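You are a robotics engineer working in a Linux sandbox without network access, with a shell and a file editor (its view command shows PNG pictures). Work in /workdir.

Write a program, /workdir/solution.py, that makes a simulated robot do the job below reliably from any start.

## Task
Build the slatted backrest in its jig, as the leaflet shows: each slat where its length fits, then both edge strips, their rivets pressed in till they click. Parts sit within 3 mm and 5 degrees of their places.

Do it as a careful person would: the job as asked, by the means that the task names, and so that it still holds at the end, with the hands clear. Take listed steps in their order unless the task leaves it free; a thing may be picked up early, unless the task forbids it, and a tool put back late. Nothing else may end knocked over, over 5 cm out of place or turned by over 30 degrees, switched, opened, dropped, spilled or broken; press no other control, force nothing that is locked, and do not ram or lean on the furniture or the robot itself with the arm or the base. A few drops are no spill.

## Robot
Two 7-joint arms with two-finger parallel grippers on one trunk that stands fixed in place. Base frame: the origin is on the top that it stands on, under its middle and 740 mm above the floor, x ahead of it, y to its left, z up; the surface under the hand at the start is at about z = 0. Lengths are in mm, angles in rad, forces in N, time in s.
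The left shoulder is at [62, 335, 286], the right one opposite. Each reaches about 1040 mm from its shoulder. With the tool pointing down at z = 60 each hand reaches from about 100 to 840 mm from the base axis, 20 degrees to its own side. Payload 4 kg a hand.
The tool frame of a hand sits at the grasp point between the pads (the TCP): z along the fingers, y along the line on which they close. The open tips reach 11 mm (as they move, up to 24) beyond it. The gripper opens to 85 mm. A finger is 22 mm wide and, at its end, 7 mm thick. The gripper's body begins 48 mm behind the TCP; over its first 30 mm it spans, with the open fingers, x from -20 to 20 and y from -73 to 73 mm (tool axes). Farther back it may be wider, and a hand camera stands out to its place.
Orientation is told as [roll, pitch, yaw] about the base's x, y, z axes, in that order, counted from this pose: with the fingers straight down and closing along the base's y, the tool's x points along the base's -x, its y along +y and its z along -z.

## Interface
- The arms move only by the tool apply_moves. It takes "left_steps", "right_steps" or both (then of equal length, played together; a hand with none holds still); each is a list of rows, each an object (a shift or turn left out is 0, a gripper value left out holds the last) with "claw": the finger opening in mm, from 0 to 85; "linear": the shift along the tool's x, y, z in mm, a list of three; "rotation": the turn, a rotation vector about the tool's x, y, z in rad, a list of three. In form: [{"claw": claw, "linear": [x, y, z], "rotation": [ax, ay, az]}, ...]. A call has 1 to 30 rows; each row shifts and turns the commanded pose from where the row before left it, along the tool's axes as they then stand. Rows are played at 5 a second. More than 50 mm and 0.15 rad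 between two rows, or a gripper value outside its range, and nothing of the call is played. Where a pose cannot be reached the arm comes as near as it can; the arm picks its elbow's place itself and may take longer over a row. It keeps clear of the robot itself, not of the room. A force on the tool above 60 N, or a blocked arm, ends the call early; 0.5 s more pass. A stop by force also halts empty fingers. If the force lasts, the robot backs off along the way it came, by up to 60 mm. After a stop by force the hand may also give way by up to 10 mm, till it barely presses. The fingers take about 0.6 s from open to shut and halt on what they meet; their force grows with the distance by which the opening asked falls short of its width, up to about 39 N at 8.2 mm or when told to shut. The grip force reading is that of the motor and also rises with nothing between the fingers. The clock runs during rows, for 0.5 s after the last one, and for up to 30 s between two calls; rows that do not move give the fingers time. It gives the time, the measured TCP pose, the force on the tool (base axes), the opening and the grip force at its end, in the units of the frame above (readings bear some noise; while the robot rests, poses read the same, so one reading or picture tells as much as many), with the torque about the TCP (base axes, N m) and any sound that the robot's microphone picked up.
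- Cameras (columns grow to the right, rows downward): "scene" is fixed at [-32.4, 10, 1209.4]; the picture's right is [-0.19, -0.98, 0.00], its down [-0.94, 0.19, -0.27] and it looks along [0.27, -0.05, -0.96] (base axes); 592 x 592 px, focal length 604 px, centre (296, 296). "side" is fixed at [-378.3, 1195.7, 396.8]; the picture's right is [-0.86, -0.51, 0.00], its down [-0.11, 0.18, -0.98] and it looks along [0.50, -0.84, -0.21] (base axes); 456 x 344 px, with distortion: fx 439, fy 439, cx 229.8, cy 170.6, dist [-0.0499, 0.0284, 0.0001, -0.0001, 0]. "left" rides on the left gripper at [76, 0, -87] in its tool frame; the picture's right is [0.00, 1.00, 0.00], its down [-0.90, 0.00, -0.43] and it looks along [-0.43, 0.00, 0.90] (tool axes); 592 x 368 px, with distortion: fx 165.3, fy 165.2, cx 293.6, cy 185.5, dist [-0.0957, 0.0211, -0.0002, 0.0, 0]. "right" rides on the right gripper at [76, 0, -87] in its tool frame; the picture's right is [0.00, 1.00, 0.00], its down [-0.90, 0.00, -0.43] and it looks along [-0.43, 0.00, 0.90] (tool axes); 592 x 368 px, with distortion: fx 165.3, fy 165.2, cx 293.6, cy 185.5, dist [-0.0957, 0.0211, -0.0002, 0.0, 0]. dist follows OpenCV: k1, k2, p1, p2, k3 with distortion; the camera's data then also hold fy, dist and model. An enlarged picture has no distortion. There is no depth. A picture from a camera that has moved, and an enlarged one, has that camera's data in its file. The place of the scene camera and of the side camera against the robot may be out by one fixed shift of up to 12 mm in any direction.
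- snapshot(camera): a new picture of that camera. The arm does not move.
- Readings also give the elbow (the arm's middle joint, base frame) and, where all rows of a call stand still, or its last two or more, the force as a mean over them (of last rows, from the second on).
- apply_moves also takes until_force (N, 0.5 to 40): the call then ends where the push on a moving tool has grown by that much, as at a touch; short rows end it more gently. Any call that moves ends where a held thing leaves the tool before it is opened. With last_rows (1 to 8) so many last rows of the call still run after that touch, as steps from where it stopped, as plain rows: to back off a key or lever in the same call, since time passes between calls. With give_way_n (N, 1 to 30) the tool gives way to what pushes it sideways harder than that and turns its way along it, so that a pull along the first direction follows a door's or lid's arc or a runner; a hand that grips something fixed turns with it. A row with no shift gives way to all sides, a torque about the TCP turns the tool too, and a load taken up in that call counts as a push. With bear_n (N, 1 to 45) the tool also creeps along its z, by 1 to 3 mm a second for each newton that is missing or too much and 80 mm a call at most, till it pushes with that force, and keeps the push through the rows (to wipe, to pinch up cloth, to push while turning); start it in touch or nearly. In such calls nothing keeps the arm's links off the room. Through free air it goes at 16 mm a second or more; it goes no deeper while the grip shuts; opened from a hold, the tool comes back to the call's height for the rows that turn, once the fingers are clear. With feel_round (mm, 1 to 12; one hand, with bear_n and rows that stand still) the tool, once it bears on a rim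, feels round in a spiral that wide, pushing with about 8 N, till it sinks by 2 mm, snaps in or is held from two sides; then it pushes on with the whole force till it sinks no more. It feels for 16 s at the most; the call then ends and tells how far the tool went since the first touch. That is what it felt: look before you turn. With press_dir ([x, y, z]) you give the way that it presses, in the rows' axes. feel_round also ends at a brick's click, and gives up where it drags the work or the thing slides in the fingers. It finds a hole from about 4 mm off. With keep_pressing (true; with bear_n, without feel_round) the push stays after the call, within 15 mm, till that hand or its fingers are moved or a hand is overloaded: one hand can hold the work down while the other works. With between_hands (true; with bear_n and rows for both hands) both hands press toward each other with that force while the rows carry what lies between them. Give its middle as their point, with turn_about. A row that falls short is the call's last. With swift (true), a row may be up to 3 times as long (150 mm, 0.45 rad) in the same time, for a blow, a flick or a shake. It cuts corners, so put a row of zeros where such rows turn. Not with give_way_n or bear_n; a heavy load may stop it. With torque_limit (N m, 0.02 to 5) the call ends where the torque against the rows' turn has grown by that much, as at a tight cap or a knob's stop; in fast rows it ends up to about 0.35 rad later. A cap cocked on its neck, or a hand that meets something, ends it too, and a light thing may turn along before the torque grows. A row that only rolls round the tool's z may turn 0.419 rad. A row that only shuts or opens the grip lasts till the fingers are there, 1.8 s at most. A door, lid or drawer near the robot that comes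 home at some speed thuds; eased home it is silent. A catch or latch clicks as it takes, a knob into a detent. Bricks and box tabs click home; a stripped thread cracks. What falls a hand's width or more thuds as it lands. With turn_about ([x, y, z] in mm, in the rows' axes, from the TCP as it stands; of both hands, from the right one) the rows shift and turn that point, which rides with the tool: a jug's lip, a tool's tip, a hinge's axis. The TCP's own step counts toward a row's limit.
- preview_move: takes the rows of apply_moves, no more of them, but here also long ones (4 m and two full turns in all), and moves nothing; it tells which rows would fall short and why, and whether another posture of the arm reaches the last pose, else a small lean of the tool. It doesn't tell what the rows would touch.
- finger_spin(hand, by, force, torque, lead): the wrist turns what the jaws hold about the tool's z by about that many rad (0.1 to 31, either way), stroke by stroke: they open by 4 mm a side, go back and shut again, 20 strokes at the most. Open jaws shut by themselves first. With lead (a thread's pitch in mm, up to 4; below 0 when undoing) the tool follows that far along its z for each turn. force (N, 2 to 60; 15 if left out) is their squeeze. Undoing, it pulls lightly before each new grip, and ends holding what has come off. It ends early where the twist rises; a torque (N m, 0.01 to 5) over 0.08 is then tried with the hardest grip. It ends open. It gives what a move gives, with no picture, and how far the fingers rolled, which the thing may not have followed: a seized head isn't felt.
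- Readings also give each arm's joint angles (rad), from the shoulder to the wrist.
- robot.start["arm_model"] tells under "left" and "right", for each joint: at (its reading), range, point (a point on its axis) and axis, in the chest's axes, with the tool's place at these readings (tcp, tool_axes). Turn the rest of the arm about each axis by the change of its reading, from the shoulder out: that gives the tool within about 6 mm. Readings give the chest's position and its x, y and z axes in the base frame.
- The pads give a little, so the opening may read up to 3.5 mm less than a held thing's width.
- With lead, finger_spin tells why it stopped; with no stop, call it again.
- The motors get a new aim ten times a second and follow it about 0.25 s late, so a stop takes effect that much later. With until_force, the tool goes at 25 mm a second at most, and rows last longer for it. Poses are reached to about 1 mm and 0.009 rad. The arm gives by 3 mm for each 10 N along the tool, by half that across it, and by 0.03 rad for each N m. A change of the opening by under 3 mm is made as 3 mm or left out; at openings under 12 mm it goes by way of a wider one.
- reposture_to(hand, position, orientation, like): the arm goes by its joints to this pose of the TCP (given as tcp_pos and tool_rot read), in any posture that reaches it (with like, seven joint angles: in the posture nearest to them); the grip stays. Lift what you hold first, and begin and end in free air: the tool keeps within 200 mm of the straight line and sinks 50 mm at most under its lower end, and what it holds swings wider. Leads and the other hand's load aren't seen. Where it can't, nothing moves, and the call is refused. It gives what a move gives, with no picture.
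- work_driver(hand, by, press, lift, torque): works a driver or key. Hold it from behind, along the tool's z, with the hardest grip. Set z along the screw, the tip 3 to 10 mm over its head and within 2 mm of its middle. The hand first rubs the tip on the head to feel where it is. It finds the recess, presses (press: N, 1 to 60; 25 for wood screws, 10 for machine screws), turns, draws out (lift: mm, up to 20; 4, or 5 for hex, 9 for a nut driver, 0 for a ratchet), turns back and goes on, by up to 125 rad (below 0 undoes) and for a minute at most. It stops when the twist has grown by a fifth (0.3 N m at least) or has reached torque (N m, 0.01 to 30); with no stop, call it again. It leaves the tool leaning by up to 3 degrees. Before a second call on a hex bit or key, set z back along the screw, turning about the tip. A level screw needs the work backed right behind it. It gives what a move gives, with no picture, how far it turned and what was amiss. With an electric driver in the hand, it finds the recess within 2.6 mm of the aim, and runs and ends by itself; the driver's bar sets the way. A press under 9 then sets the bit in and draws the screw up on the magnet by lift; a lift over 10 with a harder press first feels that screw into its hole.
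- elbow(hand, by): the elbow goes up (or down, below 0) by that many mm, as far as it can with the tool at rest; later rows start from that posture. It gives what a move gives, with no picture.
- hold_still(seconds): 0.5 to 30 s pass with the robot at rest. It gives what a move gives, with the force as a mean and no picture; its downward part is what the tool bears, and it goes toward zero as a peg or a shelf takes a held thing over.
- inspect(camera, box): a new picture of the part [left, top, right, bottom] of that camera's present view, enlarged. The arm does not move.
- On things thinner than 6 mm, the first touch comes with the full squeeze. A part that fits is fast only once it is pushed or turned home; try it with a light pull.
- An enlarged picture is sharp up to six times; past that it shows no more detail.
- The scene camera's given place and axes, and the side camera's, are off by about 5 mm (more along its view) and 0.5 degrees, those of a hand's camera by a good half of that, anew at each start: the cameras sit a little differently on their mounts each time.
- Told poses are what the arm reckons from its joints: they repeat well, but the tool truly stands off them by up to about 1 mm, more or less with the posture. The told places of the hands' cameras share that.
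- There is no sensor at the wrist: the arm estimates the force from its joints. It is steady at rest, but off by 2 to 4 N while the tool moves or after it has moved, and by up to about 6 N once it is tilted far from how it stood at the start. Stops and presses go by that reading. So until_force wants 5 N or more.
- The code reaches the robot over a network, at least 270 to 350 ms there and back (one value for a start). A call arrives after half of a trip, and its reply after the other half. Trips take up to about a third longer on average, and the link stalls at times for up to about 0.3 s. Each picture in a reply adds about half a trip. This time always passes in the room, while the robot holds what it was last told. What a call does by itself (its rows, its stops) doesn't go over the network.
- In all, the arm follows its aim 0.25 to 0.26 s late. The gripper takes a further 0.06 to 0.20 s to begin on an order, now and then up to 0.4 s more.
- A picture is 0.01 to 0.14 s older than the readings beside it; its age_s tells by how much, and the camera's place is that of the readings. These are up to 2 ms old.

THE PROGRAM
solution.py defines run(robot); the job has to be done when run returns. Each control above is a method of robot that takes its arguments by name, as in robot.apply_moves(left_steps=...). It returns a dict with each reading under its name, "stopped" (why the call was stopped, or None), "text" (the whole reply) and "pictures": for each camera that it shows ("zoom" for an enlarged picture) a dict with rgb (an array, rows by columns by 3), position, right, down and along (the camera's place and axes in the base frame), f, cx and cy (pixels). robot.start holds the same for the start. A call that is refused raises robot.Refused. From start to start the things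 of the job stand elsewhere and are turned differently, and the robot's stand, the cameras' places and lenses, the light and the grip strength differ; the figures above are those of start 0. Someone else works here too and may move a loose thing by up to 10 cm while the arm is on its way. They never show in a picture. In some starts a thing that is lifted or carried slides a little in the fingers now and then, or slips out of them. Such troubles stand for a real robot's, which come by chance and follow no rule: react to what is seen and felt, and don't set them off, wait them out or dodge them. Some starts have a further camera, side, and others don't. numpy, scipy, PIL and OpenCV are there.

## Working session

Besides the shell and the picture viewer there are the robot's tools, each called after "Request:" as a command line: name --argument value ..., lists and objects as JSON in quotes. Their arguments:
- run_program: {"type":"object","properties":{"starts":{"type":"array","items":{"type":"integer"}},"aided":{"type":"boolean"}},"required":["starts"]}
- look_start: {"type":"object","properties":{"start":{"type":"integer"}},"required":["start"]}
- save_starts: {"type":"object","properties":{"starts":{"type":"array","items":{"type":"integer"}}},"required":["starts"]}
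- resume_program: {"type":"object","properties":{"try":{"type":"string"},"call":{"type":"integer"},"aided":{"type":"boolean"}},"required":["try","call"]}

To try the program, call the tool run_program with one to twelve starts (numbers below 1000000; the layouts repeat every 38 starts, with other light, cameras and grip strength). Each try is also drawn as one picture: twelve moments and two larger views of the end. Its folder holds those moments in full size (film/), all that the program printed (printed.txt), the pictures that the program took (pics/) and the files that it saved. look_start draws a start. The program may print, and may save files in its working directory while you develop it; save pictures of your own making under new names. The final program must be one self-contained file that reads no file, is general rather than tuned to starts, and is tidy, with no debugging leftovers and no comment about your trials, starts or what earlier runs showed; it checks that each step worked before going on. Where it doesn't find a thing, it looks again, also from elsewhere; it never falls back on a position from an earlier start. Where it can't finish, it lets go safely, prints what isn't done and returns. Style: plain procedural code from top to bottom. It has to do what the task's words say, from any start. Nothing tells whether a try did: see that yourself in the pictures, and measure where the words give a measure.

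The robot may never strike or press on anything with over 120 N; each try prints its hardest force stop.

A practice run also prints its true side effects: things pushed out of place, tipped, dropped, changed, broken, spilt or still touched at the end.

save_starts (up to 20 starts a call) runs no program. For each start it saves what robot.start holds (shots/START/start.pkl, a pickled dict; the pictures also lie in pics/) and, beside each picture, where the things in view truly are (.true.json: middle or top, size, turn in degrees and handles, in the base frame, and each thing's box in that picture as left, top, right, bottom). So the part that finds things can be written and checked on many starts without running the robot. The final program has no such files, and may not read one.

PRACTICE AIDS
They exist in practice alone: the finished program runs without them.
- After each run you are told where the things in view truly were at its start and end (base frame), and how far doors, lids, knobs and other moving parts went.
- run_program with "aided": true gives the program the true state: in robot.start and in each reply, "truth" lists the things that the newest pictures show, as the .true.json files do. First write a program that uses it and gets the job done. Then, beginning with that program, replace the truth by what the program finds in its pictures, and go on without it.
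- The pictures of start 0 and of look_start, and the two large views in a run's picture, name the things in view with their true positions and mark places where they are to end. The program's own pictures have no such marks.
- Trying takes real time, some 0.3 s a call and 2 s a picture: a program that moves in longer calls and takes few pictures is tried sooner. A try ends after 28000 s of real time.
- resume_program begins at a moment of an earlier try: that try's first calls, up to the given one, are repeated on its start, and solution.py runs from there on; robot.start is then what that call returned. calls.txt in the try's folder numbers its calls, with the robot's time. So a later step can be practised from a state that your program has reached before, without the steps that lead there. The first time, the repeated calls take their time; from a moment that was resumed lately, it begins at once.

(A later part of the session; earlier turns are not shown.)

```bash
cd /workdir; wc -l src/*.py; cat src/a_base.py src/b_motion.py
```

```text
  267 src/a_base.py
  315 src/b_motion.py
  229 src/c_vision.py
  549 src/d_find.py
  223 src/e_grips.py
  167 src/f_seats.py
  167 src/z_run.py
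 1917 total
"""Build the slatted backrest: seven slats, two edge strips and four push rivets.

The hand cameras find and measure everything by fitting the outlines of the known parts to the
pictures. Lengths are in mm and angles in rad; a pose is a 4 x 4 matrix in the base frame.
"""
import contextlib
import functools
import heapq
import itertools
from types import SimpleNamespace

import cv2
import numpy as np
from numpy.linalg import inv, norm
from scipy import ndimage
from scipy.spatial.transform import Rotation

HANDS = ("right", "left")
UP = np.array([0.0, 0.0, 1.0])

# The parts. The frame's x points to its TOP end, and its z counts from the face under the strips.
SLAT_LENGTHS = 229.25 + 9.55 * np.arange(7)
SLAT_WIDTH, SLAT_PAD, SLAT_THICK, SLAT_HEIGHT, SLAT_TAPER = 20.0, 19.0, 7.5, 27.0, 1.4
STRIP_LENGTH, STRIP_WIDTH, STRIP_THICK, STRIP_HOLE = 246.2, 24.0, 8.0, 112.6
HEAD_RADIUS, HEAD_THICK, DOME, SHANK_RADIUS, SHANK = 7.45, 6.0, 2.4, 2.9, 16.0
RIVET_SLANT = 0.3  # Of a rivet that rests on its tip and the edge of its head.
FRAME_END, FRAME_SIDE, FRAME_TAPER, FRAME_HEIGHT, FRAME_RIM = 130.1, 142.15, 0.17, 24.2, 3.35
POCKET_PITCH, POCKET_DEPTH, POCKET_PLAY = 28.0, 7.5, 0.55
HOLES = np.array([[111, -106.1, 0], [-111, -143.9, 0], [111, 106.1, 0], [-111, 143.9, 0]])

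# The arms. SIGNS turns joint readings into turns about z, y, z, y, z, y, z from the shoulder out.
SHOULDER = {"right": np.array([60.0, -330.0, 285.7]), "left": np.array([60.0, 330.0, 285.7])}
SIGNS = {"right": np.array([1, 1, -1, 1, -1, 1, -1]), "left": np.array([-1, 1, 1, 1, 1, 1, 1])}
UPPER_ARM, FOREARM, WRIST, LINK_RADIUS, ARM_GAP = 420.8, 314.4, 309.4, 62, 165
JOINT_LOW = np.array([-2.2, -2.0, -2.9, 0.45, -1.6, 0.15, -2.85])
JOINT_HIGH = np.array([2.2, 2.0, 2.9, 2.49, 1.6, 1.9, 2.85])
CAMERA_AT = np.array([76.0, 0.0, -87.0])
FLIP = np.diag([-1.0, 1.0, -1.0, 1.0])  # The tool's axes at told angles of zero.

# The height map. What is not seen to be table counts as TALL, and what lies beyond the table as a WALL.
MAP_ORIGIN, MAP_SIZE = np.array([-300, -1200]), (1300, 2300)
TABLE, TALL, WALL = -1.0, 280.0, 3000.0
POSTS = [((0, 0), 58), ((60, -330), 50), ((60, 330), 50)]  # The robot's trunk and the feet of its arms.

# All that is known during a run; run() fills it.
job = SimpleNamespace()


class Setback(Exception):
    """A step did not work; the part in question is to be looked for and tried again."""


# ---------------------------------------------------------------------------------------- poses

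def pose(at=(0, 0, 0), heading=0.0, pitch=0.0, roll=0.0):
    result = np.eye(4)
    result[:3, :3] = Rotation.from_euler("ZYX", [heading, pitch, roll]).as_matrix()
    result[:3, 3] = at
    return result


def tool_pose(at, heading, lean=0.0):
    """Fingers down with the camera on the side of heading; a positive lean raises the camera."""
    return pose(at, heading, -lean, np.pi)


def nudge(change):
    """The pose made of a shift and a rotation vector."""
    result = np.eye(4)
    result[:3, :3] = cv2.Rodrigues(np.array(change[3:6], float))[0]
    result[:3, 3] = change[:3]
    return result


def moved(base, shift):
    result = base.copy()
    result[:3, 3] += shift
    return result


def apply(base, points):
    return np.asarray(points, float) @ base[:3, :3].T + base[:3, 3]


def heading_of(vector):
    return np.arctan2(vector[1], vector[0])


def towards(heading):
    return np.array([np.cos(heading), np.sin(heading), 0.0])


def wrap(angle):
    return (angle + np.pi) % (2 * np.pi) - np.pi


def unit(vectors):
    return vectors / np.maximum(norm(vectors, axis=-1, keepdims=True), 1e-9)


# --------------------------------------------------------------------------------------- shapes
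# A shape has convex pieces (its volume) and edge samples. A sample holds a point, the edge's
# direction and the normals of the two faces that meet there. It is seen where just one of the
# faces looks at the camera; the lip of a dark hollow is seen wherever its first face does.

def edge(start, end, first, second, step, lip=False):
    start, end = np.asarray(start, float), np.asarray(end, float)
    count = max(1, round(norm(end - start) / step))
    points = start + (np.arange(count)[:, None] + 0.5) / count * (end - start)
    return np.c_[points, np.tile(np.r_[unit(end - start), first, second, lip], (count, 1))]


def ring(radius, count):
    angles = np.arange(count) * 2 * np.pi / count
    return radius * np.c_[np.cos(angles), np.sin(angles), np.zeros(count)]


def hole_lip(centre, radius, face):
    points = centre + ring(radius, 20)
    return [edge(a, b, face, unit(centre - (a + b) / 2), 9, True)
            for a, b in zip(points, np.roll(points, -1, 0))]


def prism_edges(outline, depth, step):
    """Edges of an outline, listed anticlockwise about depth, that is swept along depth."""
    axis = unit(depth)
    ends = np.roll(outline, -1, 0)
    sides = unit(np.cross(ends - outline, axis))
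    edges = []
    for a, b, side, before in zip(outline, ends, sides, np.roll(sides, 1, 0)):
        edges += [edge(a, b, -axis, side, step), edge(a + depth, b + depth, axis, side, step),
                  edge(a, a + depth, side, before, step / 2)]
    return edges


def box(xs, ys, zs):
    return np.array(list(itertools.product(xs, ys, zs)), float)


def make_shape(colour, pieces, edges, **sizes):
    return SimpleNamespace(colour=colour, pieces=pieces, points=np.vstack(pieces), edges=np.vstack(edges), **sizes)


def bar_skin(length, width, thick, top, count=233):
    """Points spread evenly over the four long faces of a bar, with their normals. top(x) is its upper face."""
    x = ((np.arange(count) + 0.5) / count - 0.5) * length
    corners = np.cumsum([0, width, thick, width, thick])
    round_it = np.arange(count) * 0.618034 % 1 * corners[-1]
    y = np.interp(round_it, corners, np.array([-1, 1, 1, -1, -1]) * width / 2)
    z = np.interp(round_it, corners, [0, 0, -thick, -thick, 0]) + top(x)
    return np.c_[x, y, z, np.array([UP, [0, 1, 0], -UP, [0, -1, 0]])[np.digitize(round_it, corners) - 1]]


def slat_top(length, x):
    """Height of a slat's upper face above its feet."""
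    rise = np.maximum(1 - (x / (length / 2 - SLAT_PAD)) ** 2, 0)
    return SLAT_THICK + (SLAT_HEIGHT - SLAT_THICK) * rise


def slat_shape(length):
    """A slat along x, arch up, with its origin between its feet."""
    xs = np.r_[-length / 2, np.linspace(-1, 1, 13) * (length / 2 - SLAT_PAD), length / 2]
    top = np.c_[xs, np.full(len(xs), -SLAT_WIDTH / 2), slat_top(length, xs)]
    bottom = top - SLAT_THICK * UP
    bottom[[0, -1], 0] += SLAT_TAPER, -SLAT_TAPER
    across = np.array([0, SLAT_WIDTH, 0])
    corners = np.stack([top, bottom, top + across, bottom + across], 1)
    sections = [np.linspace(first, second, 4) for first, second in zip(corners, corners[1:])]
    pieces = [np.vstack(section[k:k + 2]) for section in sections for k in range(3)]
    edges = prism_edges(np.vstack([top, bottom[::-1]]), across, 3)
    skin = bar_skin(length, SLAT_WIDTH, SLAT_THICK, functools.partial(slat_top, length))
    return make_shape("slat", pieces, edges, skin=skin, length=length, width=SLAT_WIDTH, height=SLAT_HEIGHT)


def strip_shape():
    """A strip along x with its origin in the middle of its lower face."""
    corner = ring(5.0, 12)
    outline = np.array([corner[(3 * i + k) % 12] + [sx * (STRIP_LENGTH / 2 - 5), sy * (STRIP_WIDTH / 2 - 5), 0]
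                        for i, (sx, sy) in enumerate(((1, 1), (-1, 1), (-1, -1), (1, -1))) for k in range(4)])
    edges = prism_edges(outline, STRIP_THICK * UP, 3)
    for x in (-STRIP_HOLE, STRIP_HOLE):
        edges += hole_lip(np.array([x, 0, STRIP_THICK]), 3.45, UP)
    xs = np.linspace(-0.5, 0.5, 34) * STRIP_LENGTH
    pieces = [box(pair, (-STRIP_WIDTH / 2, STRIP_WIDTH / 2), (0, STRIP_THICK)) for pair in zip(xs, xs[1:])]
    skin = bar_skin(STRIP_LENGTH, STRIP_WIDTH, STRIP_THICK, lambda x: STRIP_THICK)
    return make_shape("strip", pieces, edges, skin=skin, length=STRIP_LENGTH, width=STRIP_WIDTH, height=STRIP_THICK)


def rivet_shape():
    """A rivet with its origin in the middle of its head and its shank along x."""
    under, tip = HEAD_THICK / 2, HEAD_THICK / 2 + SHANK
    head = [(-under - DOME, 0.01), (-under - 0.8 * DOME, 3.3), (-under - 0.35 * DOME, 6), (-under, HEAD_RADIUS),
            (under, HEAD_RADIUS)]
    shank = [(under, SHANK_RADIUS), (tip - 2, SHANK_RADIUS), (tip, 1.8), (tip, 0.01)]
    circle = np.roll(ring(1.0, 36), 1, 1)
    grid = np.array([radius * circle + [x, 0, 0] for x, radius in head + shank])
    ahead = np.roll(grid, -1, 1)
    faces = unit(np.cross((ahead - grid)[1:] + (ahead - grid)[:-1], grid[1:] - grid[:-1]))
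    edges = []
    for i, k in itertools.product(range(len(faces)), range(36)):
        edges.append(edge(grid[i, k], grid[i + 1, k], faces[i, k], faces[i, k - 1], 1.0))
        if i not in (0, len(head)):
            edges.append(edge(grid[i, k], ahead[i, k], faces[i, k], faces[i - 1, k], 1.0))
    pieces = [grid[:len(head), ::3].reshape(-1, 3), grid[len(head):, ::6].reshape(-1, 3)]
    return make_shape("dark", pieces, edges, length=tip + under + DOME, width=2 * HEAD_RADIUS)


def frame_outline(inset, z):
    end, side = FRAME_END - inset, FRAME_SIDE - inset
    return np.array([[sx * end, sy * (side - FRAME_TAPER * sx * end), z]
                     for sx, sy in ((1, 1), (-1, 1), (-1, -1), (1, -1))])


def frame_shape():
    """The frame's rim, holes and pockets; the pieces also cover the jig and the rivet holder."""
    outer, rim, face, inner = (frame_outline(*a) for a in ((0, FRAME_RIM), (3, FRAME_RIM), (0, 0), (26, 0)))
    pieces, edges, rails = [], [], []
    for i in range(4):
        side = unit(np.cross(outer[i] - outer[i - 1], UP))
        edges.append(edge(outer[i - 1], outer[i], UP, side, 2))
        edges += hole_lip(HOLES[i], 3.33, UP)
        pieces += [np.vstack([a[[i - 1, i]], b[[i - 1, i]]]) for a, b in ((outer, rim), (face, inner))]
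        rails.append(np.vstack([outline[[i - 1, i]] * [1, 1, 0] + z * UP for outline in (outer, frame_outline(34, 0))
                                for z in (FRAME_RIM, 9 - FRAME_HEIGHT)]))
        pieces.append(box(outer[i, 0] + np.sign(outer[i, 0]) * np.array([-43, 13]),
                          outer[i, 1] + np.sign(outer[i, 1]) * np.array([-43, 13 + 6 * (outer[i, 0] > 0)]), [-5]))
    for slot, sy in itertools.product(range(7), (1, -1)):
        x, y = POCKET_PITCH * (3 - slot), sy * (SLAT_LENGTHS[slot] / 2 + POCKET_PLAY)
        half = SLAT_WIDTH / 2 + POCKET_PLAY
        edges.append(edge([x - 8, y, 0], [x + 8, y, 0], UP, [0, -sy, 0], 3, True))
        edges += [edge([x + sx * half, y - 2 * sy, 0], [x + sx * half, y - 13 * sy, 0], UP, [-sx, 0, 0], 3, True)
                  for sx in (1, -1)]
    pieces += [box((-148.5, 148.5), (-184, 184), [9 - FRAME_HEIGHT]), box((-125, 65), (-238, -212), [12 - FRAME_HEIGHT])]
    return make_shape("grey", pieces, edges, rails=rails)


def tip_reach(opening):
    """How far the finger tips stand beyond the TCP."""
    return float(np.interp(opening, [0, 20, 40, 60, 85], [24.4, 24.3, 22.6, 19.2, 11.2]))


def gripper_pieces(opening):
    """Pads, fingers, linkages and palm in the tool frame."""
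    y, z = opening / 2, tip_reach(opening)
    sections = [(11, [(y, z), (y + 6.5, z), (y + 6.5, z - 38), (y, z - 38)]),
                (8, [(y + 6, z - 7), (y + 14, z - 8), (y + 14, z - 45), (y + 6, z - 45)]),
                (19.5, [(y, z - 39), (y + 15, z - 36), (24, -88), (6, -88)]),
                (13, [(y + 8, z - 36), (y + 27, z - 42), (y / 4 + 64, z / 2 - 80), (58, -92), (15, -92)])]
    pieces = [np.array([[sx * half, sy * b, c] for sx in (1, -1) for b, c in section])
              for half, section in sections for sy in (1, -1)]
    return pieces + [np.vstack([box((-19, 19), (-15, 15), [-53.5]), box((-30, 30), (-42, 42), [-90])])]


def pad_shape(opening):
    """The camera's side of the two light pads in the tool frame."""
    y, z = opening / 2, tip_reach(opening) - 3.3
    edges = []
    for sy in (1, -1):
        outside = sy * (y + 6.5)
        edges += [edge([11, outside, z - 2], [11, outside, z - 32], [1, 0, 0], [0, sy, 0], 1, True),
                  edge([11, sy * (y + 2), z - 33.95], [11, sy * (y + 6), z - 33.95], [1, 0, 0], -UP, 0.3, True),
                  edge([11, sy * (y + 2), z], [11, sy * (y + 6), z], [1, 0, 0], UP, 0.3)]
    return make_shape("dark", gripper_pieces(opening), edges)


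SLATS = [slat_shape(length) for length in SLAT_LENGTHS]
STRIP, RIVET, FRAME = strip_shape(), rivet_shape(), frame_shape()
# ------------------------------------------------------------------------------ the arms' geometry

def posture(hand, tool):
    """Joint turns that reach a tool pose with the elbow straight up and the wrist bent downward, or None."""
    wrist = tool[:3, 3] - WRIST * tool[:3, 2] - SHOULDER[hand]
    cosine = (wrist @ wrist - UPPER_ARM ** 2 - FOREARM ** 2) / (2 * UPPER_ARM * FOREARM)
    if abs(cosine) >= 1:
        return None
    bend, azimuth = np.arccos(cosine), heading_of(wrist)
    lift = np.arctan2(norm(wrist[:2]), wrist[2]) - np.arctan2(FOREARM * np.sin(bend), UPPER_ARM + FOREARM * cosine)
    turn = pose(heading=azimuth, pitch=lift + bend)[:3, :3].T @ tool[:3, :3] * [-1, -1, 1]
    twist, flex, spin = heading_of(turn[:, 2]), np.arccos(np.clip(turn[2, 2], -1, 1)), np.arctan2(turn[2, 1], -turn[2, 0])
    joints = np.array([azimuth, lift, 0, bend, twist, flex, spin])
    return joints if (JOINT_LOW < joints).all() and (joints < JOINT_HIGH).all() else None


def strain(joints):
    """How awkward a posture is: a straight or fully bent wrist, a folded or stretched elbow."""
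    return (4 * max(0, 0.35 - joints[5]) + 3 * max(0, joints[5] - 1.6) + 3 * max(0, joints[3] - 2.35)
            + 3 * max(0, 0.9 - joints[3]) + 2 * max(0, abs(joints[6]) - 2.5))


def arm_places(hand, joints):
    """For rows of joint turns: points along the arm's links, the TCPs and the tool's axes."""
    upper = Rotation.from_euler("ZY", joints[:, :2])
    fore = upper * Rotation.from_euler("ZY", joints[:, 2:4])
    last = fore * Rotation.from_euler("ZYZ", joints[:, 4:])
    elbow = SHOULDER[hand] + upper.apply(UPPER_ARM * UP)
    wrist = elbow + fore.apply(FOREARM * UP)
    tcp = wrist + last.apply(WRIST * UP)
    links = np.concatenate([np.linspace(a, b, 6, axis=1) for a, b in (
        (SHOULDER[hand], elbow), (elbow, wrist), (wrist, wrist + 0.45 * (tcp - wrist)))], 1)
    return links, tcp, last.as_matrix() * [-1, -1, 1]


def point_cloud(pieces, step):
    return np.vstack([np.linspace(a, b, int(norm(b - a) / step) + 2)
                      for piece in pieces for a, b in itertools.combinations(piece, 2)])


@functools.lru_cache(maxsize=None)
def hand_cloud(opening, step):
    """Points on the hand in the tool frame; step is their spacing on the fingers."""
    gripper = gripper_pieces(opening)
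    body = [box((63, 98), (-18, 18), (-115, -80)), box((-55, -29), (-20, 20), (-122, -84)),
            box((0, 82), (-46, 46), (-168, -138))]
    rings = [ring(radius, 24) + z * UP for radius, z in ((39, -90), (39, -115), (47, -140), (47, -180))]
    return np.vstack([point_cloud(gripper[:4], step), point_cloud(gripper[4:] + body, 4 * step), *rings])


# ---------------------------------------------------------------------------------- the height map

def cells(points):
    places = np.round(points[..., :2] - MAP_ORIGIN).astype(int)
    return np.clip(places[..., 1], 0, MAP_SIZE[1] - 1), np.clip(places[..., 0], 0, MAP_SIZE[0] - 1)


def part_heights(margin, skip=None):
    """The height of the jig and the parts on each square millimetre, all widened by margin."""
    bodies = [(thing.shape, thing.pose) for thing in job.loose + job.placed if thing is not skip]
    if job.frame is not None:
        bodies.append((FRAME, job.frame))
    heights = np.full(MAP_SIZE[::-1], TABLE, np.float32)
    for piece in sorted((apply(where, piece) for shape, where in bodies for piece in shape.pieces),
                        key=lambda piece: piece[:, 2].max()):
        fill(heights, piece[:, :2] - MAP_ORIGIN, float(piece[:, 2].max()))
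    return cv2.dilate(heights, disc(margin))


def height_map(margin, skip=None):
    return np.maximum(part_heights(margin, skip), job.room)


def headroom(points, heights):
    """How far the lowest of the points stays above the map."""
    return (points[..., 2] - heights[cells(points)]).min()


def link_room(hand, links):
    """For each posture, by how much the arm's links keep off tall things and off the other arm's shoulder."""
    links = links[:, 3:]
    above = links[..., 2] - LINK_RADIUS - job.room_for_links[cells(links)]
    aside = norm((links - SHOULDER[other_hand(hand)])[..., :2], axis=2) - ARM_GAP
    return np.minimum(above, aside).min(1)


def links_clear(hand, links):
    """Whether the links keep off tall things and off the other arm, or at least get no nearer than at first."""
    other = other_hand(hand)
    theirs, tcp, _ = arm_places(other, job.arm[other].joints[None])
    gaps = norm(links[:, :, None] - np.vstack([theirs[0], tcp]), axis=3).min((1, 2)) - ARM_GAP
    return all(room.min() > min(0, room[0] - 3) for room in (gaps, link_room(hand, links)))


def other_hand(hand):
    return HANDS[1 - HANDS.index(hand)]


def moving_cloud(hand, opening, load):
    cloud = hand_cloud(round(opening), 8)
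    return cloud if load is None else np.vstack([cloud, apply(load.pose, load.shape.points)])


def travel_map():
    """Heights to stay above in free moves; low things that went unseen are cleared as well."""
    return np.maximum(height_map(8), 30) + 6


def hover_over(hand, tool, cloud, heights):
    """The lowest pose straight above a tool pose from which the arm can travel, or None."""
    rise = max(0.0, 3 - headroom(apply(tool, cloud), heights))
    hover = moved(tool, rise * UP)
    postures = [posture(hand, tool), posture(hand, hover)]
    if rise > 110 or any(joints is None for joints in postures):
        return None
    return hover if link_room(hand, arm_places(hand, np.array(postures))[0]).min() > 25 else None


# ------------------------------------------------------------------------------------------ motion

def note(reply):
    """Keep a reply's readings."""
    for hand in HANDS:
        if hand + "_tcp_pos" in reply:
            arm = job.arm[hand]
            arm.tool = pose(reply[hand + "_tcp_pos"], *reply[hand + "_tool_rot"][::-1]) @ FLIP
            arm.joints = SIGNS[hand] * reply[hand + "_joint angles"]
            arm.opening, arm.squeeze = reply[hand + "_gripper_width"], reply[hand + "_grasp_force"]
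            arm.force = np.array(reply[hand + "_contact_force"])
    job.clicks += any(line.startswith("heard") and ("snap" in line or "click" in line)
                      for line in reply["text"].splitlines())
    return reply


def check_load(hand, reply):
    """Raise a setback if the part in the hand has slipped out."""
    arm = job.arm[hand]
    if arm.load is not None and ("left the tool" in (reply["stopped"] or "") or arm.squeeze < 8
                                 or arm.opening < 0.4 * arm.load.width):
        job.missed_at, job.attempt, arm.load = (arm.tool @ arm.load.pose)[:3, 3], None, None
        raise Setback("the part slipped out of the fingers")


def slide(hand, target, step=15.0, rest=0, **options):
    """Move the tool straight to a pose. Gives the last reply; its "stopped" tells of a touch."""
    arm = job.arm[hand]
    start = arm.aim
    change = inv(start) @ target
    turn = Rotation.from_matrix(change[:3, :3]).as_rotvec()
    count = int(max(1, np.ceil(norm(change[:3, 3]) / step), np.ceil(norm(turn) / 0.1)))
    rows = [{"linear": (change[:3, 3] @ nudge(np.r_[0, 0, 0, turn * i / count])[:3, :3] / count).tolist(),
             "rotation": (turn / count).tolist()} for i in range(count)] + [{}] * rest
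    arm.aim = target
    for first in range(0, len(rows), 30):
        reply = note(job.robot.apply_moves(**{hand + "_steps": rows[first:first + 30]}, **options))
        if reply["stopped"]:
            line = target[:3, 3] - start[:3, 3]
            share = np.clip((arm.tool[:3, 3] - start[:3, 3]) @ line / max(line @ line, 1e-6), 0, 1)
            arm.aim = start @ nudge(share * np.r_[change[:3, 3], turn])
            break
    if norm(arm.aim[:3, 3] - arm.tool[:3, 3]) > 25:
        arm.aim = arm.tool
    check_load(hand, reply)
    return reply


def rise(hand, height, step=15.0):
    return slide(hand, moved(job.arm[hand].aim, height * UP), step)


def steer(hand, tool):
    """Move the tool a short way to a pose, and take up as much as can be of the arm's dead band."""
    arm = job.arm[hand]
    slide(hand, tool, 8)
    for tolerance in (0.3, 0.35, 0.4, 0.5, 0.6):
        shift = apply(tool, 35 * UP) - apply(arm.tool, 35 * UP)
        turn = Rotation.from_matrix(arm.tool[:3, :3].T @ tool[:3, :3]).as_rotvec()
        turn[abs(turn) < 0.005] = 0
        if norm(shift[:2]) < tolerance and not turn.any():
            break
        slide(hand, moved(arm.aim, 0.6 * shift) @ nudge(np.r_[0, 0, 0, 0.5 * turn]))


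def lower(hand, depth):
    """Go down by some way, but stop at whatever is met; tells whether there was something."""
    return bool(slide(hand, moved(job.arm[hand].aim, -depth * UP), 5, until_force=10)["stopped"])


def touch(hand, depth):
    """Go down slowly, by some way at the most; tells whether something was touched."""
    return bool(slide(hand, moved(job.arm[hand].aim, -depth * UP), 1.2, until_force=6)["stopped"])


def set_fingers(hand, opening):
    if abs(job.arm[hand].opening - opening) > 1:
        note(job.robot.apply_moves(**{hand + "_steps": [{"claw": float(opening)}]}))


def swing_is_clear(hand, first, second, cloud, heights):
    """Whether the even turn of all joints from one posture to another touches nothing."""
    joints = np.linspace(first, second, int(abs(second - first).sum() / 0.04) + 3)
    links, tcp, axes = arm_places(hand, joints)
    line = np.linspace(tcp[0], tcp[-1], len(tcp))
    if norm(tcp - line, axis=1).max() > 170 or tcp[:, 2].min() < line[:, 2].min() - 35:
        return False
    points = cloud @ axes.transpose(0, 2, 1) + tcp[:, None]
    spare = (points[..., 2] - heights[cells(points)]).min(1)
    return spare.min() >= min(0, spare[0] - 1, spare[-1] - 1) and links_clear(hand, links)


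def waypoints(hand, start, goal):
    """Tool poses by way of which the arm may get from one pose to another."""
    ends = [job.arm[hand].joints, posture(hand, goal)]
    poses = [moved(end, height * UP) for end in (start, goal) for height in (10, 25, 45, 80, 150, 260)]
    azimuths = [ends[0][0], ends[1][0], (ends[0][0] + ends[1][0]) / 2, 0.0]
    spins = [ends[0][6], ends[1][6], -np.pi / 2, 0.0, np.pi / 2]
    for azimuth, spin, radius, z in itertools.product(azimuths, spins, (265, 340, 420), (90, 130, 220, 340)):
        at = SHOULDER[hand] * [1, 1, 0] + radius * towards(azimuth) + z * UP
        poses.append(tool_pose(at, azimuth - spin))
    return poses


def plan(hand, goal, barred):
    """The tool poses of a free route to a goal, found by a best-first search, or None."""
    arm = job.arm[hand]
    cloud, heights = moving_cloud(hand, arm.opening, arm.load), travel_map()
    stops = [(arm.tool, arm.joints), (goal, posture(hand, goal))]
    for tool in waypoints(hand, arm.tool, goal):
        joints = posture(hand, tool)
        if joints is not None and headroom(apply(tool, cloud), heights) > 0:
            stops.append((tool, joints))
    joints = np.array([stop[1] for stop in stops])
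    costs = abs(joints[:, None] - joints).max(2) + 0.2 * abs(joints[:, None] - joints).sum(2) + 0.3
    if arm.load is not None:
        costs += np.array([max(0, stop[0][2, 3] - goal[2, 3]) / 80 for stop in stops])  # Parts are carried low.
    queue, reached = [(0.0, 0.0, [0])], set()
    for _ in range(6000):
        if not queue:
            break
        _, cost, route = heapq.heappop(queue)
        here = route[-1]
        if here in reached:
            continue
        if here and (len(route) == 2 and any(abs(joints[here] - refused).max() < 0.01 for refused in barred)
                     or not swing_is_clear(hand, joints[route[-2]], joints[here], cloud, heights)):
            continue
        if here == 1:
            return [stops[i] for i in route[1:]]
        reached.add(here)
        for step in set(range(len(stops))) - reached:
            total = cost + costs[here, step]
            heapq.heappush(queue, (total + (step != 1) * costs[step, 1], total, route + [step]))
    return None


def lift_clear(hand):
    """Raise the hand till it and its load are above all that lies below them."""
    arm = job.arm[hand]
    need = 3 - headroom(apply(arm.aim, moving_cloud(hand, arm.opening, arm.load)), travel_map())
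    if 2 < need < 120:
        rise(hand, need)


def travel(hand, goal):
    """Take the hand to a pose in free air by a route that touches nothing."""
    arm = job.arm[hand]
    lift_clear(hand)
    make_room(other_hand(hand), hand, goal)
    barred = []
    while len(barred) < 6:
        route = plan(hand, goal, barred)
        if route is None:
            break
        for tool, joints in route:
            try:
                reply = note(job.robot.reposture_to(
                    hand=hand, position=tool[:3, 3].tolist(), like=(SIGNS[hand] * joints).tolist(),
                    orientation=Rotation.from_matrix((tool @ FLIP)[:3, :3]).as_euler("xyz").tolist()))
            except job.robot.Refused:
                barred.append(joints)
                break
            arm.aim = arm.tool if reply["stopped"] else tool
            check_load(hand, reply)
            if reply["stopped"]:
                raise Setback("the arm was stopped on its way")
        else:
            return
    raise Setback("no free route")


def make_room(hand, worker, goal):
    """Swing an idle arm outward if it stands near the way of the other one."""
    way = np.linspace(job.arm[worker].joints, posture(worker, goal), 5)
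    links, tcp, _ = arm_places(worker, way)
    busy = np.vstack([links.reshape(-1, 3), tcp])

    def distance(joints):
        links, tcp, _ = arm_places(hand, joints[None])
        return norm(np.vstack([links[0], tcp])[:, None] - busy, axis=2).min()

    if job.parking or distance(job.arm[hand].joints) > 330:
        return
    cloud, heights = moving_cloud(hand, job.arm[hand].opening, None), travel_map()
    options = []
    for azimuth in np.radians(np.arange(0, 91, 15)) * np.sign(SHOULDER[hand][1]):
        tool = tool_pose(SHOULDER[hand] * [1, 1, 0] + 265 * towards(azimuth) + 340 * UP, azimuth)
        if hover_over(hand, tool, cloud, heights) is not None:
            options.append((min(distance(posture(hand, tool)), 450) - 10 * abs(azimuth), tool))
    gap, tool = max(options, key=lambda option: option[0], default=(0, None))
    if gap > distance(job.arm[hand].joints) + 20:
        job.parking = True
        try:
            travel(hand, tool)
        finally:
            job.parking = False
```

```bash
cd /workdir; cat src/c_vision.py
```

```text
# ------------------------------------------------------------------------------------- pictures

def told_pose(shot):
    told = pose(shot["position"])
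    told[:3, :3] = Rotation.from_matrix(np.c_[shot["right"], shot["down"], shot["along"]]).as_matrix()
    return told


def view_of(picture):
    """The pose that takes base coordinates to camera coordinates."""
    return inv(picture.told @ job.mount[picture.hand])


def pixels(picture, points):
    """Picture places of points in camera coordinates."""
    return picture.centre + picture.f * points[..., :2] / np.maximum(points[..., 2:], 1.0)


def project(picture, points):
    return pixels(picture, apply(view_of(picture), points))


def ground_points(picture, places, z):
    """Where the rays through picture places come down to the height z."""
    camera = inv(view_of(picture))
    rays = np.c_[(np.atleast_2d(places) - picture.centre) / picture.f, np.ones(np.size(places) // 2)] @ camera[:3, :3].T
    return camera[:3, 3] + rays * ((z - camera[2, 3]) / np.minimum(rays[:, 2], -0.05))[:, None]


def sample(image, places, smooth=True):
    """Image values at an array of picture places; 0 outside the image."""
    grid = np.clip(places, -9999, 9999).astype(np.float32)
    return cv2.remap(image, grid[..., 0], grid[..., 1], cv2.INTER_LINEAR if smooth else cv2.INTER_NEAREST)


def fill(mask, corners, value=1):
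    hull = cv2.convexHull(np.round(8 * np.clip(corners, -9999, 9999)).astype(np.int32))
    return cv2.fillConvexPoly(mask, hull, value, shift=3)


def silhouette(picture, pieces, where, grow=0):
    mask = np.zeros(picture.rgb.shape[:2], np.uint8)
    view = view_of(picture) @ where
    for piece in pieces:
        points = apply(view, piece)
        if points[:, 2].min() > 1:
            fill(mask, pixels(picture, points))
    return cv2.dilate(mask, disc(grow))


def disc(radius):
    size = 2 * int(round(radius)) + 1
    return cv2.getStructuringElement(cv2.MORPH_ELLIPSE, (size, size))


def tones(rgb):
    """Per pixel: lack of green, warmth and brightness, as logarithms."""
    red, green, blue = np.moveaxis(np.log(cv2.GaussianBlur(rgb, (0, 0), 1.0) + 2), -1, 0)
    return np.dstack([red + blue - 2 * green, red - blue, green])


def table_tone(rgb):
    """The commonest greenish tone of a wide picture."""
    values = tones(rgb).reshape(-1, 3)
    values = values[(values[:, 2] > 3.7) & (values[:, 2] < 5.45)]
    values = values[values[:, 0] < np.percentile(values[:, 0], 15) + 0.1]
    return np.median(values, 0)


def colour_maps(rgb, table):
    """How much each pixel looks like each kind of thing (0 to 1). A strip is blue, but in glare only just."""
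    grey, warm, light = np.moveaxis(tones(rgb) - table.astype(np.float32), -1, 0)

    def above(values, level, width):
        return np.clip(0.5 + (values - level) / width, 0, 1)

    strip, wood = above(-warm, 0.40, 0.2), above(warm, 0.38, 0.2)
    neutral = above(grey, 0.17, 0.12) * (1 - strip) * (1 - wood)
    backdrop = ((neutral < 0.3) & (light > -1.0)).astype(np.float32)
    level = cv2.blur(light * backdrop, (121, 121)) / (cv2.blur(backdrop, (121, 121)) + 0.02)
    bright = above(light - level, -0.28, 0.2)
    dark = np.maximum(neutral * (1 - bright), above(level - light, 1.0, 0.3))
    bare = above(-abs(grey), -0.13, 0.06) * above(-abs(warm), -0.22, 0.1)
    return {"table": bare * (1 - dark), "wood": wood * (1 - dark), "blue": strip * (1 - dark),
            "strip": above(-warm, 0.14, 0.2), "grey": neutral, "slat": neutral * bright, "dark": dark}


def develop(hand, shot, tool, opening):
    """Turn a picture of the robot's into one with camera pose, colour maps and the mask of what is in view."""
    picture = SimpleNamespace(hand=hand, rgb=np.asarray(shot["rgb"], np.float32), told=told_pose(shot), tool=tool,
                              f=shot["f"], centre=np.array([shot["cx"], shot["cy"]]) - 0.5, opening=opening)
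    if hand not in job.table_tone:
        job.table_tone[hand] = table_tone(picture.rgb)
    picture.colours = colour_maps(picture.rgb, job.table_tone[hand])
    margin = picture.f * (0.004 if hand in job.calibrated else 0.05)
    picture.open = 1 - silhouette(picture, gripper_pieces(opening), tool, margin + 1)
    picture.open[:4] = picture.open[-4:] = picture.open[:, :4] = picture.open[:, -4:] = 0
    return picture


# ------------------------------------------------------------------------------ fitting outlines

def visible_edges(picture, shape, view, mask):
    """The shape's edge samples that can be seen: points, picture places, outward normals, lip flags."""
    edges = shape.edges
    rays = inv(view)[:3, 3] - edges[:, :3]
    first, second = (edges[:, 6:9] * rays).sum(1) > 0, (edges[:, 9:12] * rays).sum(1) > 0
    lip = edges[:, 12] > 0
    edges = edges[np.where(lip, first, first & ~second if shape is FRAME else first != second)]
    points = apply(view, edges[:, :3])
    places = pixels(picture, points)
    along = pixels(picture, apply(view, edges[:, :3] + 0.1 * edges[:, 3:6])) - places
    normals = unit(along[:, ::-1] * [1, -1])
    outward = np.where(edges[:, 12:] > 0, edges[:, 9:12], edges[:, 6:9] + edges[:, 9:12])
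    outward = pixels(picture, apply(view, edges[:, :3] + 0.1 * outward)) - places
    normals *= np.where((normals * outward).sum(1) < 0, -1, 1)[:, None]
    keep = points[:, 2] > 20
    for strip in same_colour(STRIP, job.placed) if shape is RIVET else ():
        keep &= (abs(apply(inv(view_of(picture) @ strip.pose), points)) > STRIP.points.max(0) + [0, 0, 0.5]).any(1)
    if keep.any():
        keep &= sample(mask, places[None], False)[0] > 0
        if shape.colour in ("slat", "strip") or shape is RIVET:
            own = silhouette(picture, shape.pieces, inv(view_of(picture)) @ view)
            keep &= (sample(own, (places + 2.0 * normals)[None], False)[0] == 0) | (edges[:, 12] > 0)
    return edges[keep, :3], places[keep], normals[keep], edges[keep, 12] > 0


def find_edges(picture, colour, places, normals, lip, reach):
    """How far along its normal each edge lies from its expected place, and whether it is a clear one."""
    steps = np.arange(-np.ceil(reach) - 4, np.ceil(reach) + 4.1, 0.5)
    lines = places[:, None] + steps[None, :, None] * normals[:, None]
    along = (normals[:, ::-1] * [1, -1])[:, None]
    profile = sum(sample(picture.rgb, lines + k * along) for k in (-1, 0, 1)) / 3
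    slope = 2 * ndimage.gaussian_filter1d(profile, 1.6, axis=1, order=1)
    strength = np.where(lip[:, None], -slope.sum(2) / np.sqrt(3), norm(slope, axis=2))
    member = sample(picture.colours[colour], lines)
    leaving = np.where(lip[:, None], 1, np.clip(np.roll(member, 5, 1) - np.roll(member, -5, 1), 0, 1))
    if colour == "dark":
        leaving = np.maximum(leaving, 0.5 * (slope.sum(2) > 0))
    peak = (strength >= np.roll(strength, 1, 1)) & (strength > np.roll(strength, -1, 1)) & (abs(steps) <= reach)
    height, width = picture.open.shape
    peak &= ((lines > 2) & (lines < [width - 3, height - 3])).all(2)
    score = peak * np.sqrt(np.maximum(strength, 0)) * (0.15 + leaving) * np.exp(-0.5 * (steps / reach) ** 2)
    rows, best = np.arange(len(places)), np.clip(score.argmax(1), 1, len(steps) - 2)
    before, top, after = (strength[rows, best + k] for k in (-1, 0, 1))
    offsets = steps[best] + 0.25 * np.clip((before - after) / np.minimum(before - 2 * top + after, -1e-6), -1, 1)
    clear = (score[rows, best] > 0) & (top > 2.0)
    return offsets, clear * (0.25 + 0.75 * leaving[rows, best])


def fit_outlines(sights, spread, reaches, changes=0.0):
    """Find the small changes that lay outlines on their pictures.

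    A sight is (picture, shape, mask, view), where view(changes) takes the shape to the camera.
    spread is each change's expected size, and reaches the search width of each round in mm.
    Gives the changes, the outline's visible points and whether each of them lies on an edge.
    """
    spread = np.asarray(spread, float)
    changes = changes + np.zeros(len(spread))
    for reach_mm in reaches:
        matrix, pull = np.diag(spread ** -2.0), -changes / spread ** 2
        seen, hits = [np.zeros((0, 3))], [np.zeros(0, bool)]
        for picture, shape, mask, view in sights:
            points, places, normals, lip = visible_edges(picture, shape, view(changes), mask)
            if len(points) < 5:
                continue
            scale = picture.f / np.median(apply(view(changes), points)[:, 2])
            reach = max(2.0, reach_mm * scale)
            offsets, trust = find_edges(picture, shape.colour, places, normals, lip, reach)
            if shape is FRAME and reach_mm > 1.3:
                trust[lip] = 0  # Shadows in the pockets look like their lips, so the rim comes first.
            slopes = np.array([((pixels(picture, apply(view(changes + step), points)) - places) * normals).sum(1)
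                               for step in np.diag(spread * 1e-3)]).T / (spread * 1e-3)
            weights = trust / (1 + (offsets / (0.35 * reach)) ** 2) ** 2 / max(1.0, 0.4 * reach) ** 2
            matrix += slopes.T @ (slopes * weights[:, None])
            pull += slopes.T @ (weights * offsets)
            seen.append(points)
            hits.append((trust > 0.4) & (abs(offsets) < max(1.2, 0.5 * scale)))
        changes += np.linalg.solve(matrix, pull)
    return changes, np.vstack(seen), np.concatenate(hits)


def locate(pictures, shape, guess, spread, reach, hidden_by=()):
    """Refine a shape's pose. spread: shifts and turns about its own axes and, for a slat, its stretch.

    A picture from a second place may be a little off against the first.
    The result's share is the part of the outline that lies on edges; ends is the same for a bar's poorer end.
    """
    def view(picture):
        apart = norm(picture.told[:3, 3] - pictures[0].told[:3, 3]) > 5
        return lambda changes: (view_of(picture) @ moved(guess, apart * changes[7:]) @ nudge(changes)
                                @ np.diag([1 + changes[6], 1, 1, 1]))

    sights = [(picture, shape, uncovered(picture, hidden_by), view(picture)) for picture in pictures]
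    reaches = [*np.geomspace(reach, 0.6, 3 + int(2 * np.log(reach / 0.6))), 0.6]
    changes, points, hits = fit_outlines(sights, (*spread, 1e-6)[:7] + (0.3, 0.3, 0.3), reaches)
    ends = [side * points[:, 0] > shape.points[:, 0].max() - np.where(abs(points[:, 1]) < 4, 15, 1.5) for side in (-1, 1)]
    ends = [1.0 if shape is RIVET else hits[end].sum() / max(end.sum(), 4) for end in ends]
    return SimpleNamespace(shape=shape, pose=guess @ nudge(changes), stretch=1 + changes[6], hits=hits.sum(),
                           share=hits.sum() / max(len(hits), 20), ends=min(ends), best_end=max(ends))


def same_colour(shape, things):
    return [thing for thing in things if thing.shape.colour == shape.colour]


def uncovered(picture, things):
    """The mask of the pixels that show neither the hand nor one of the things."""
    mask = picture.open
    for thing in things:
        mask = mask & (1 - silhouette(picture, thing.shape.pieces, thing.pose, 1 + picture.f / 150))
    return mask


def photograph(hand, points=None, margin=6):
    """An enlarged picture of some points of the room, or the whole view without distortion."""
    arm, lens = job.arm[hand], job.robot.start["pictures"][hand]
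    size = np.array(lens["rgb"].shape[1::-1], float)
    low, high = np.zeros(2), size
    if points is not None:
        rays = apply(inv(arm.tool @ job.camera[hand] @ job.mount[hand]), np.atleast_2d(points))
        rays = np.clip(rays[:, :2] / np.maximum(rays[:, 2:], 1), -2, 2)
        square = (rays ** 2).sum(1, keepdims=True)
        places = lens["f"] * rays * (1 + lens["dist"][0] * square + lens["dist"][1] * square ** 2) + [lens["cx"], lens["cy"]]
        half = size / 2 * np.clip(((np.ptp(places, axis=0) + 2 * margin) / size).max(), 1 / 6, 1)
        centre = np.clip((places.min(0) + places.max(0)) / 2, half, size - half)
        low, high = centre - half, centre + half
    reply = note(job.robot.inspect(camera=hand, box=np.r_[low, high].tolist()))
    return develop(hand, reply["pictures"]["zoom"], arm.tool, arm.opening)
```

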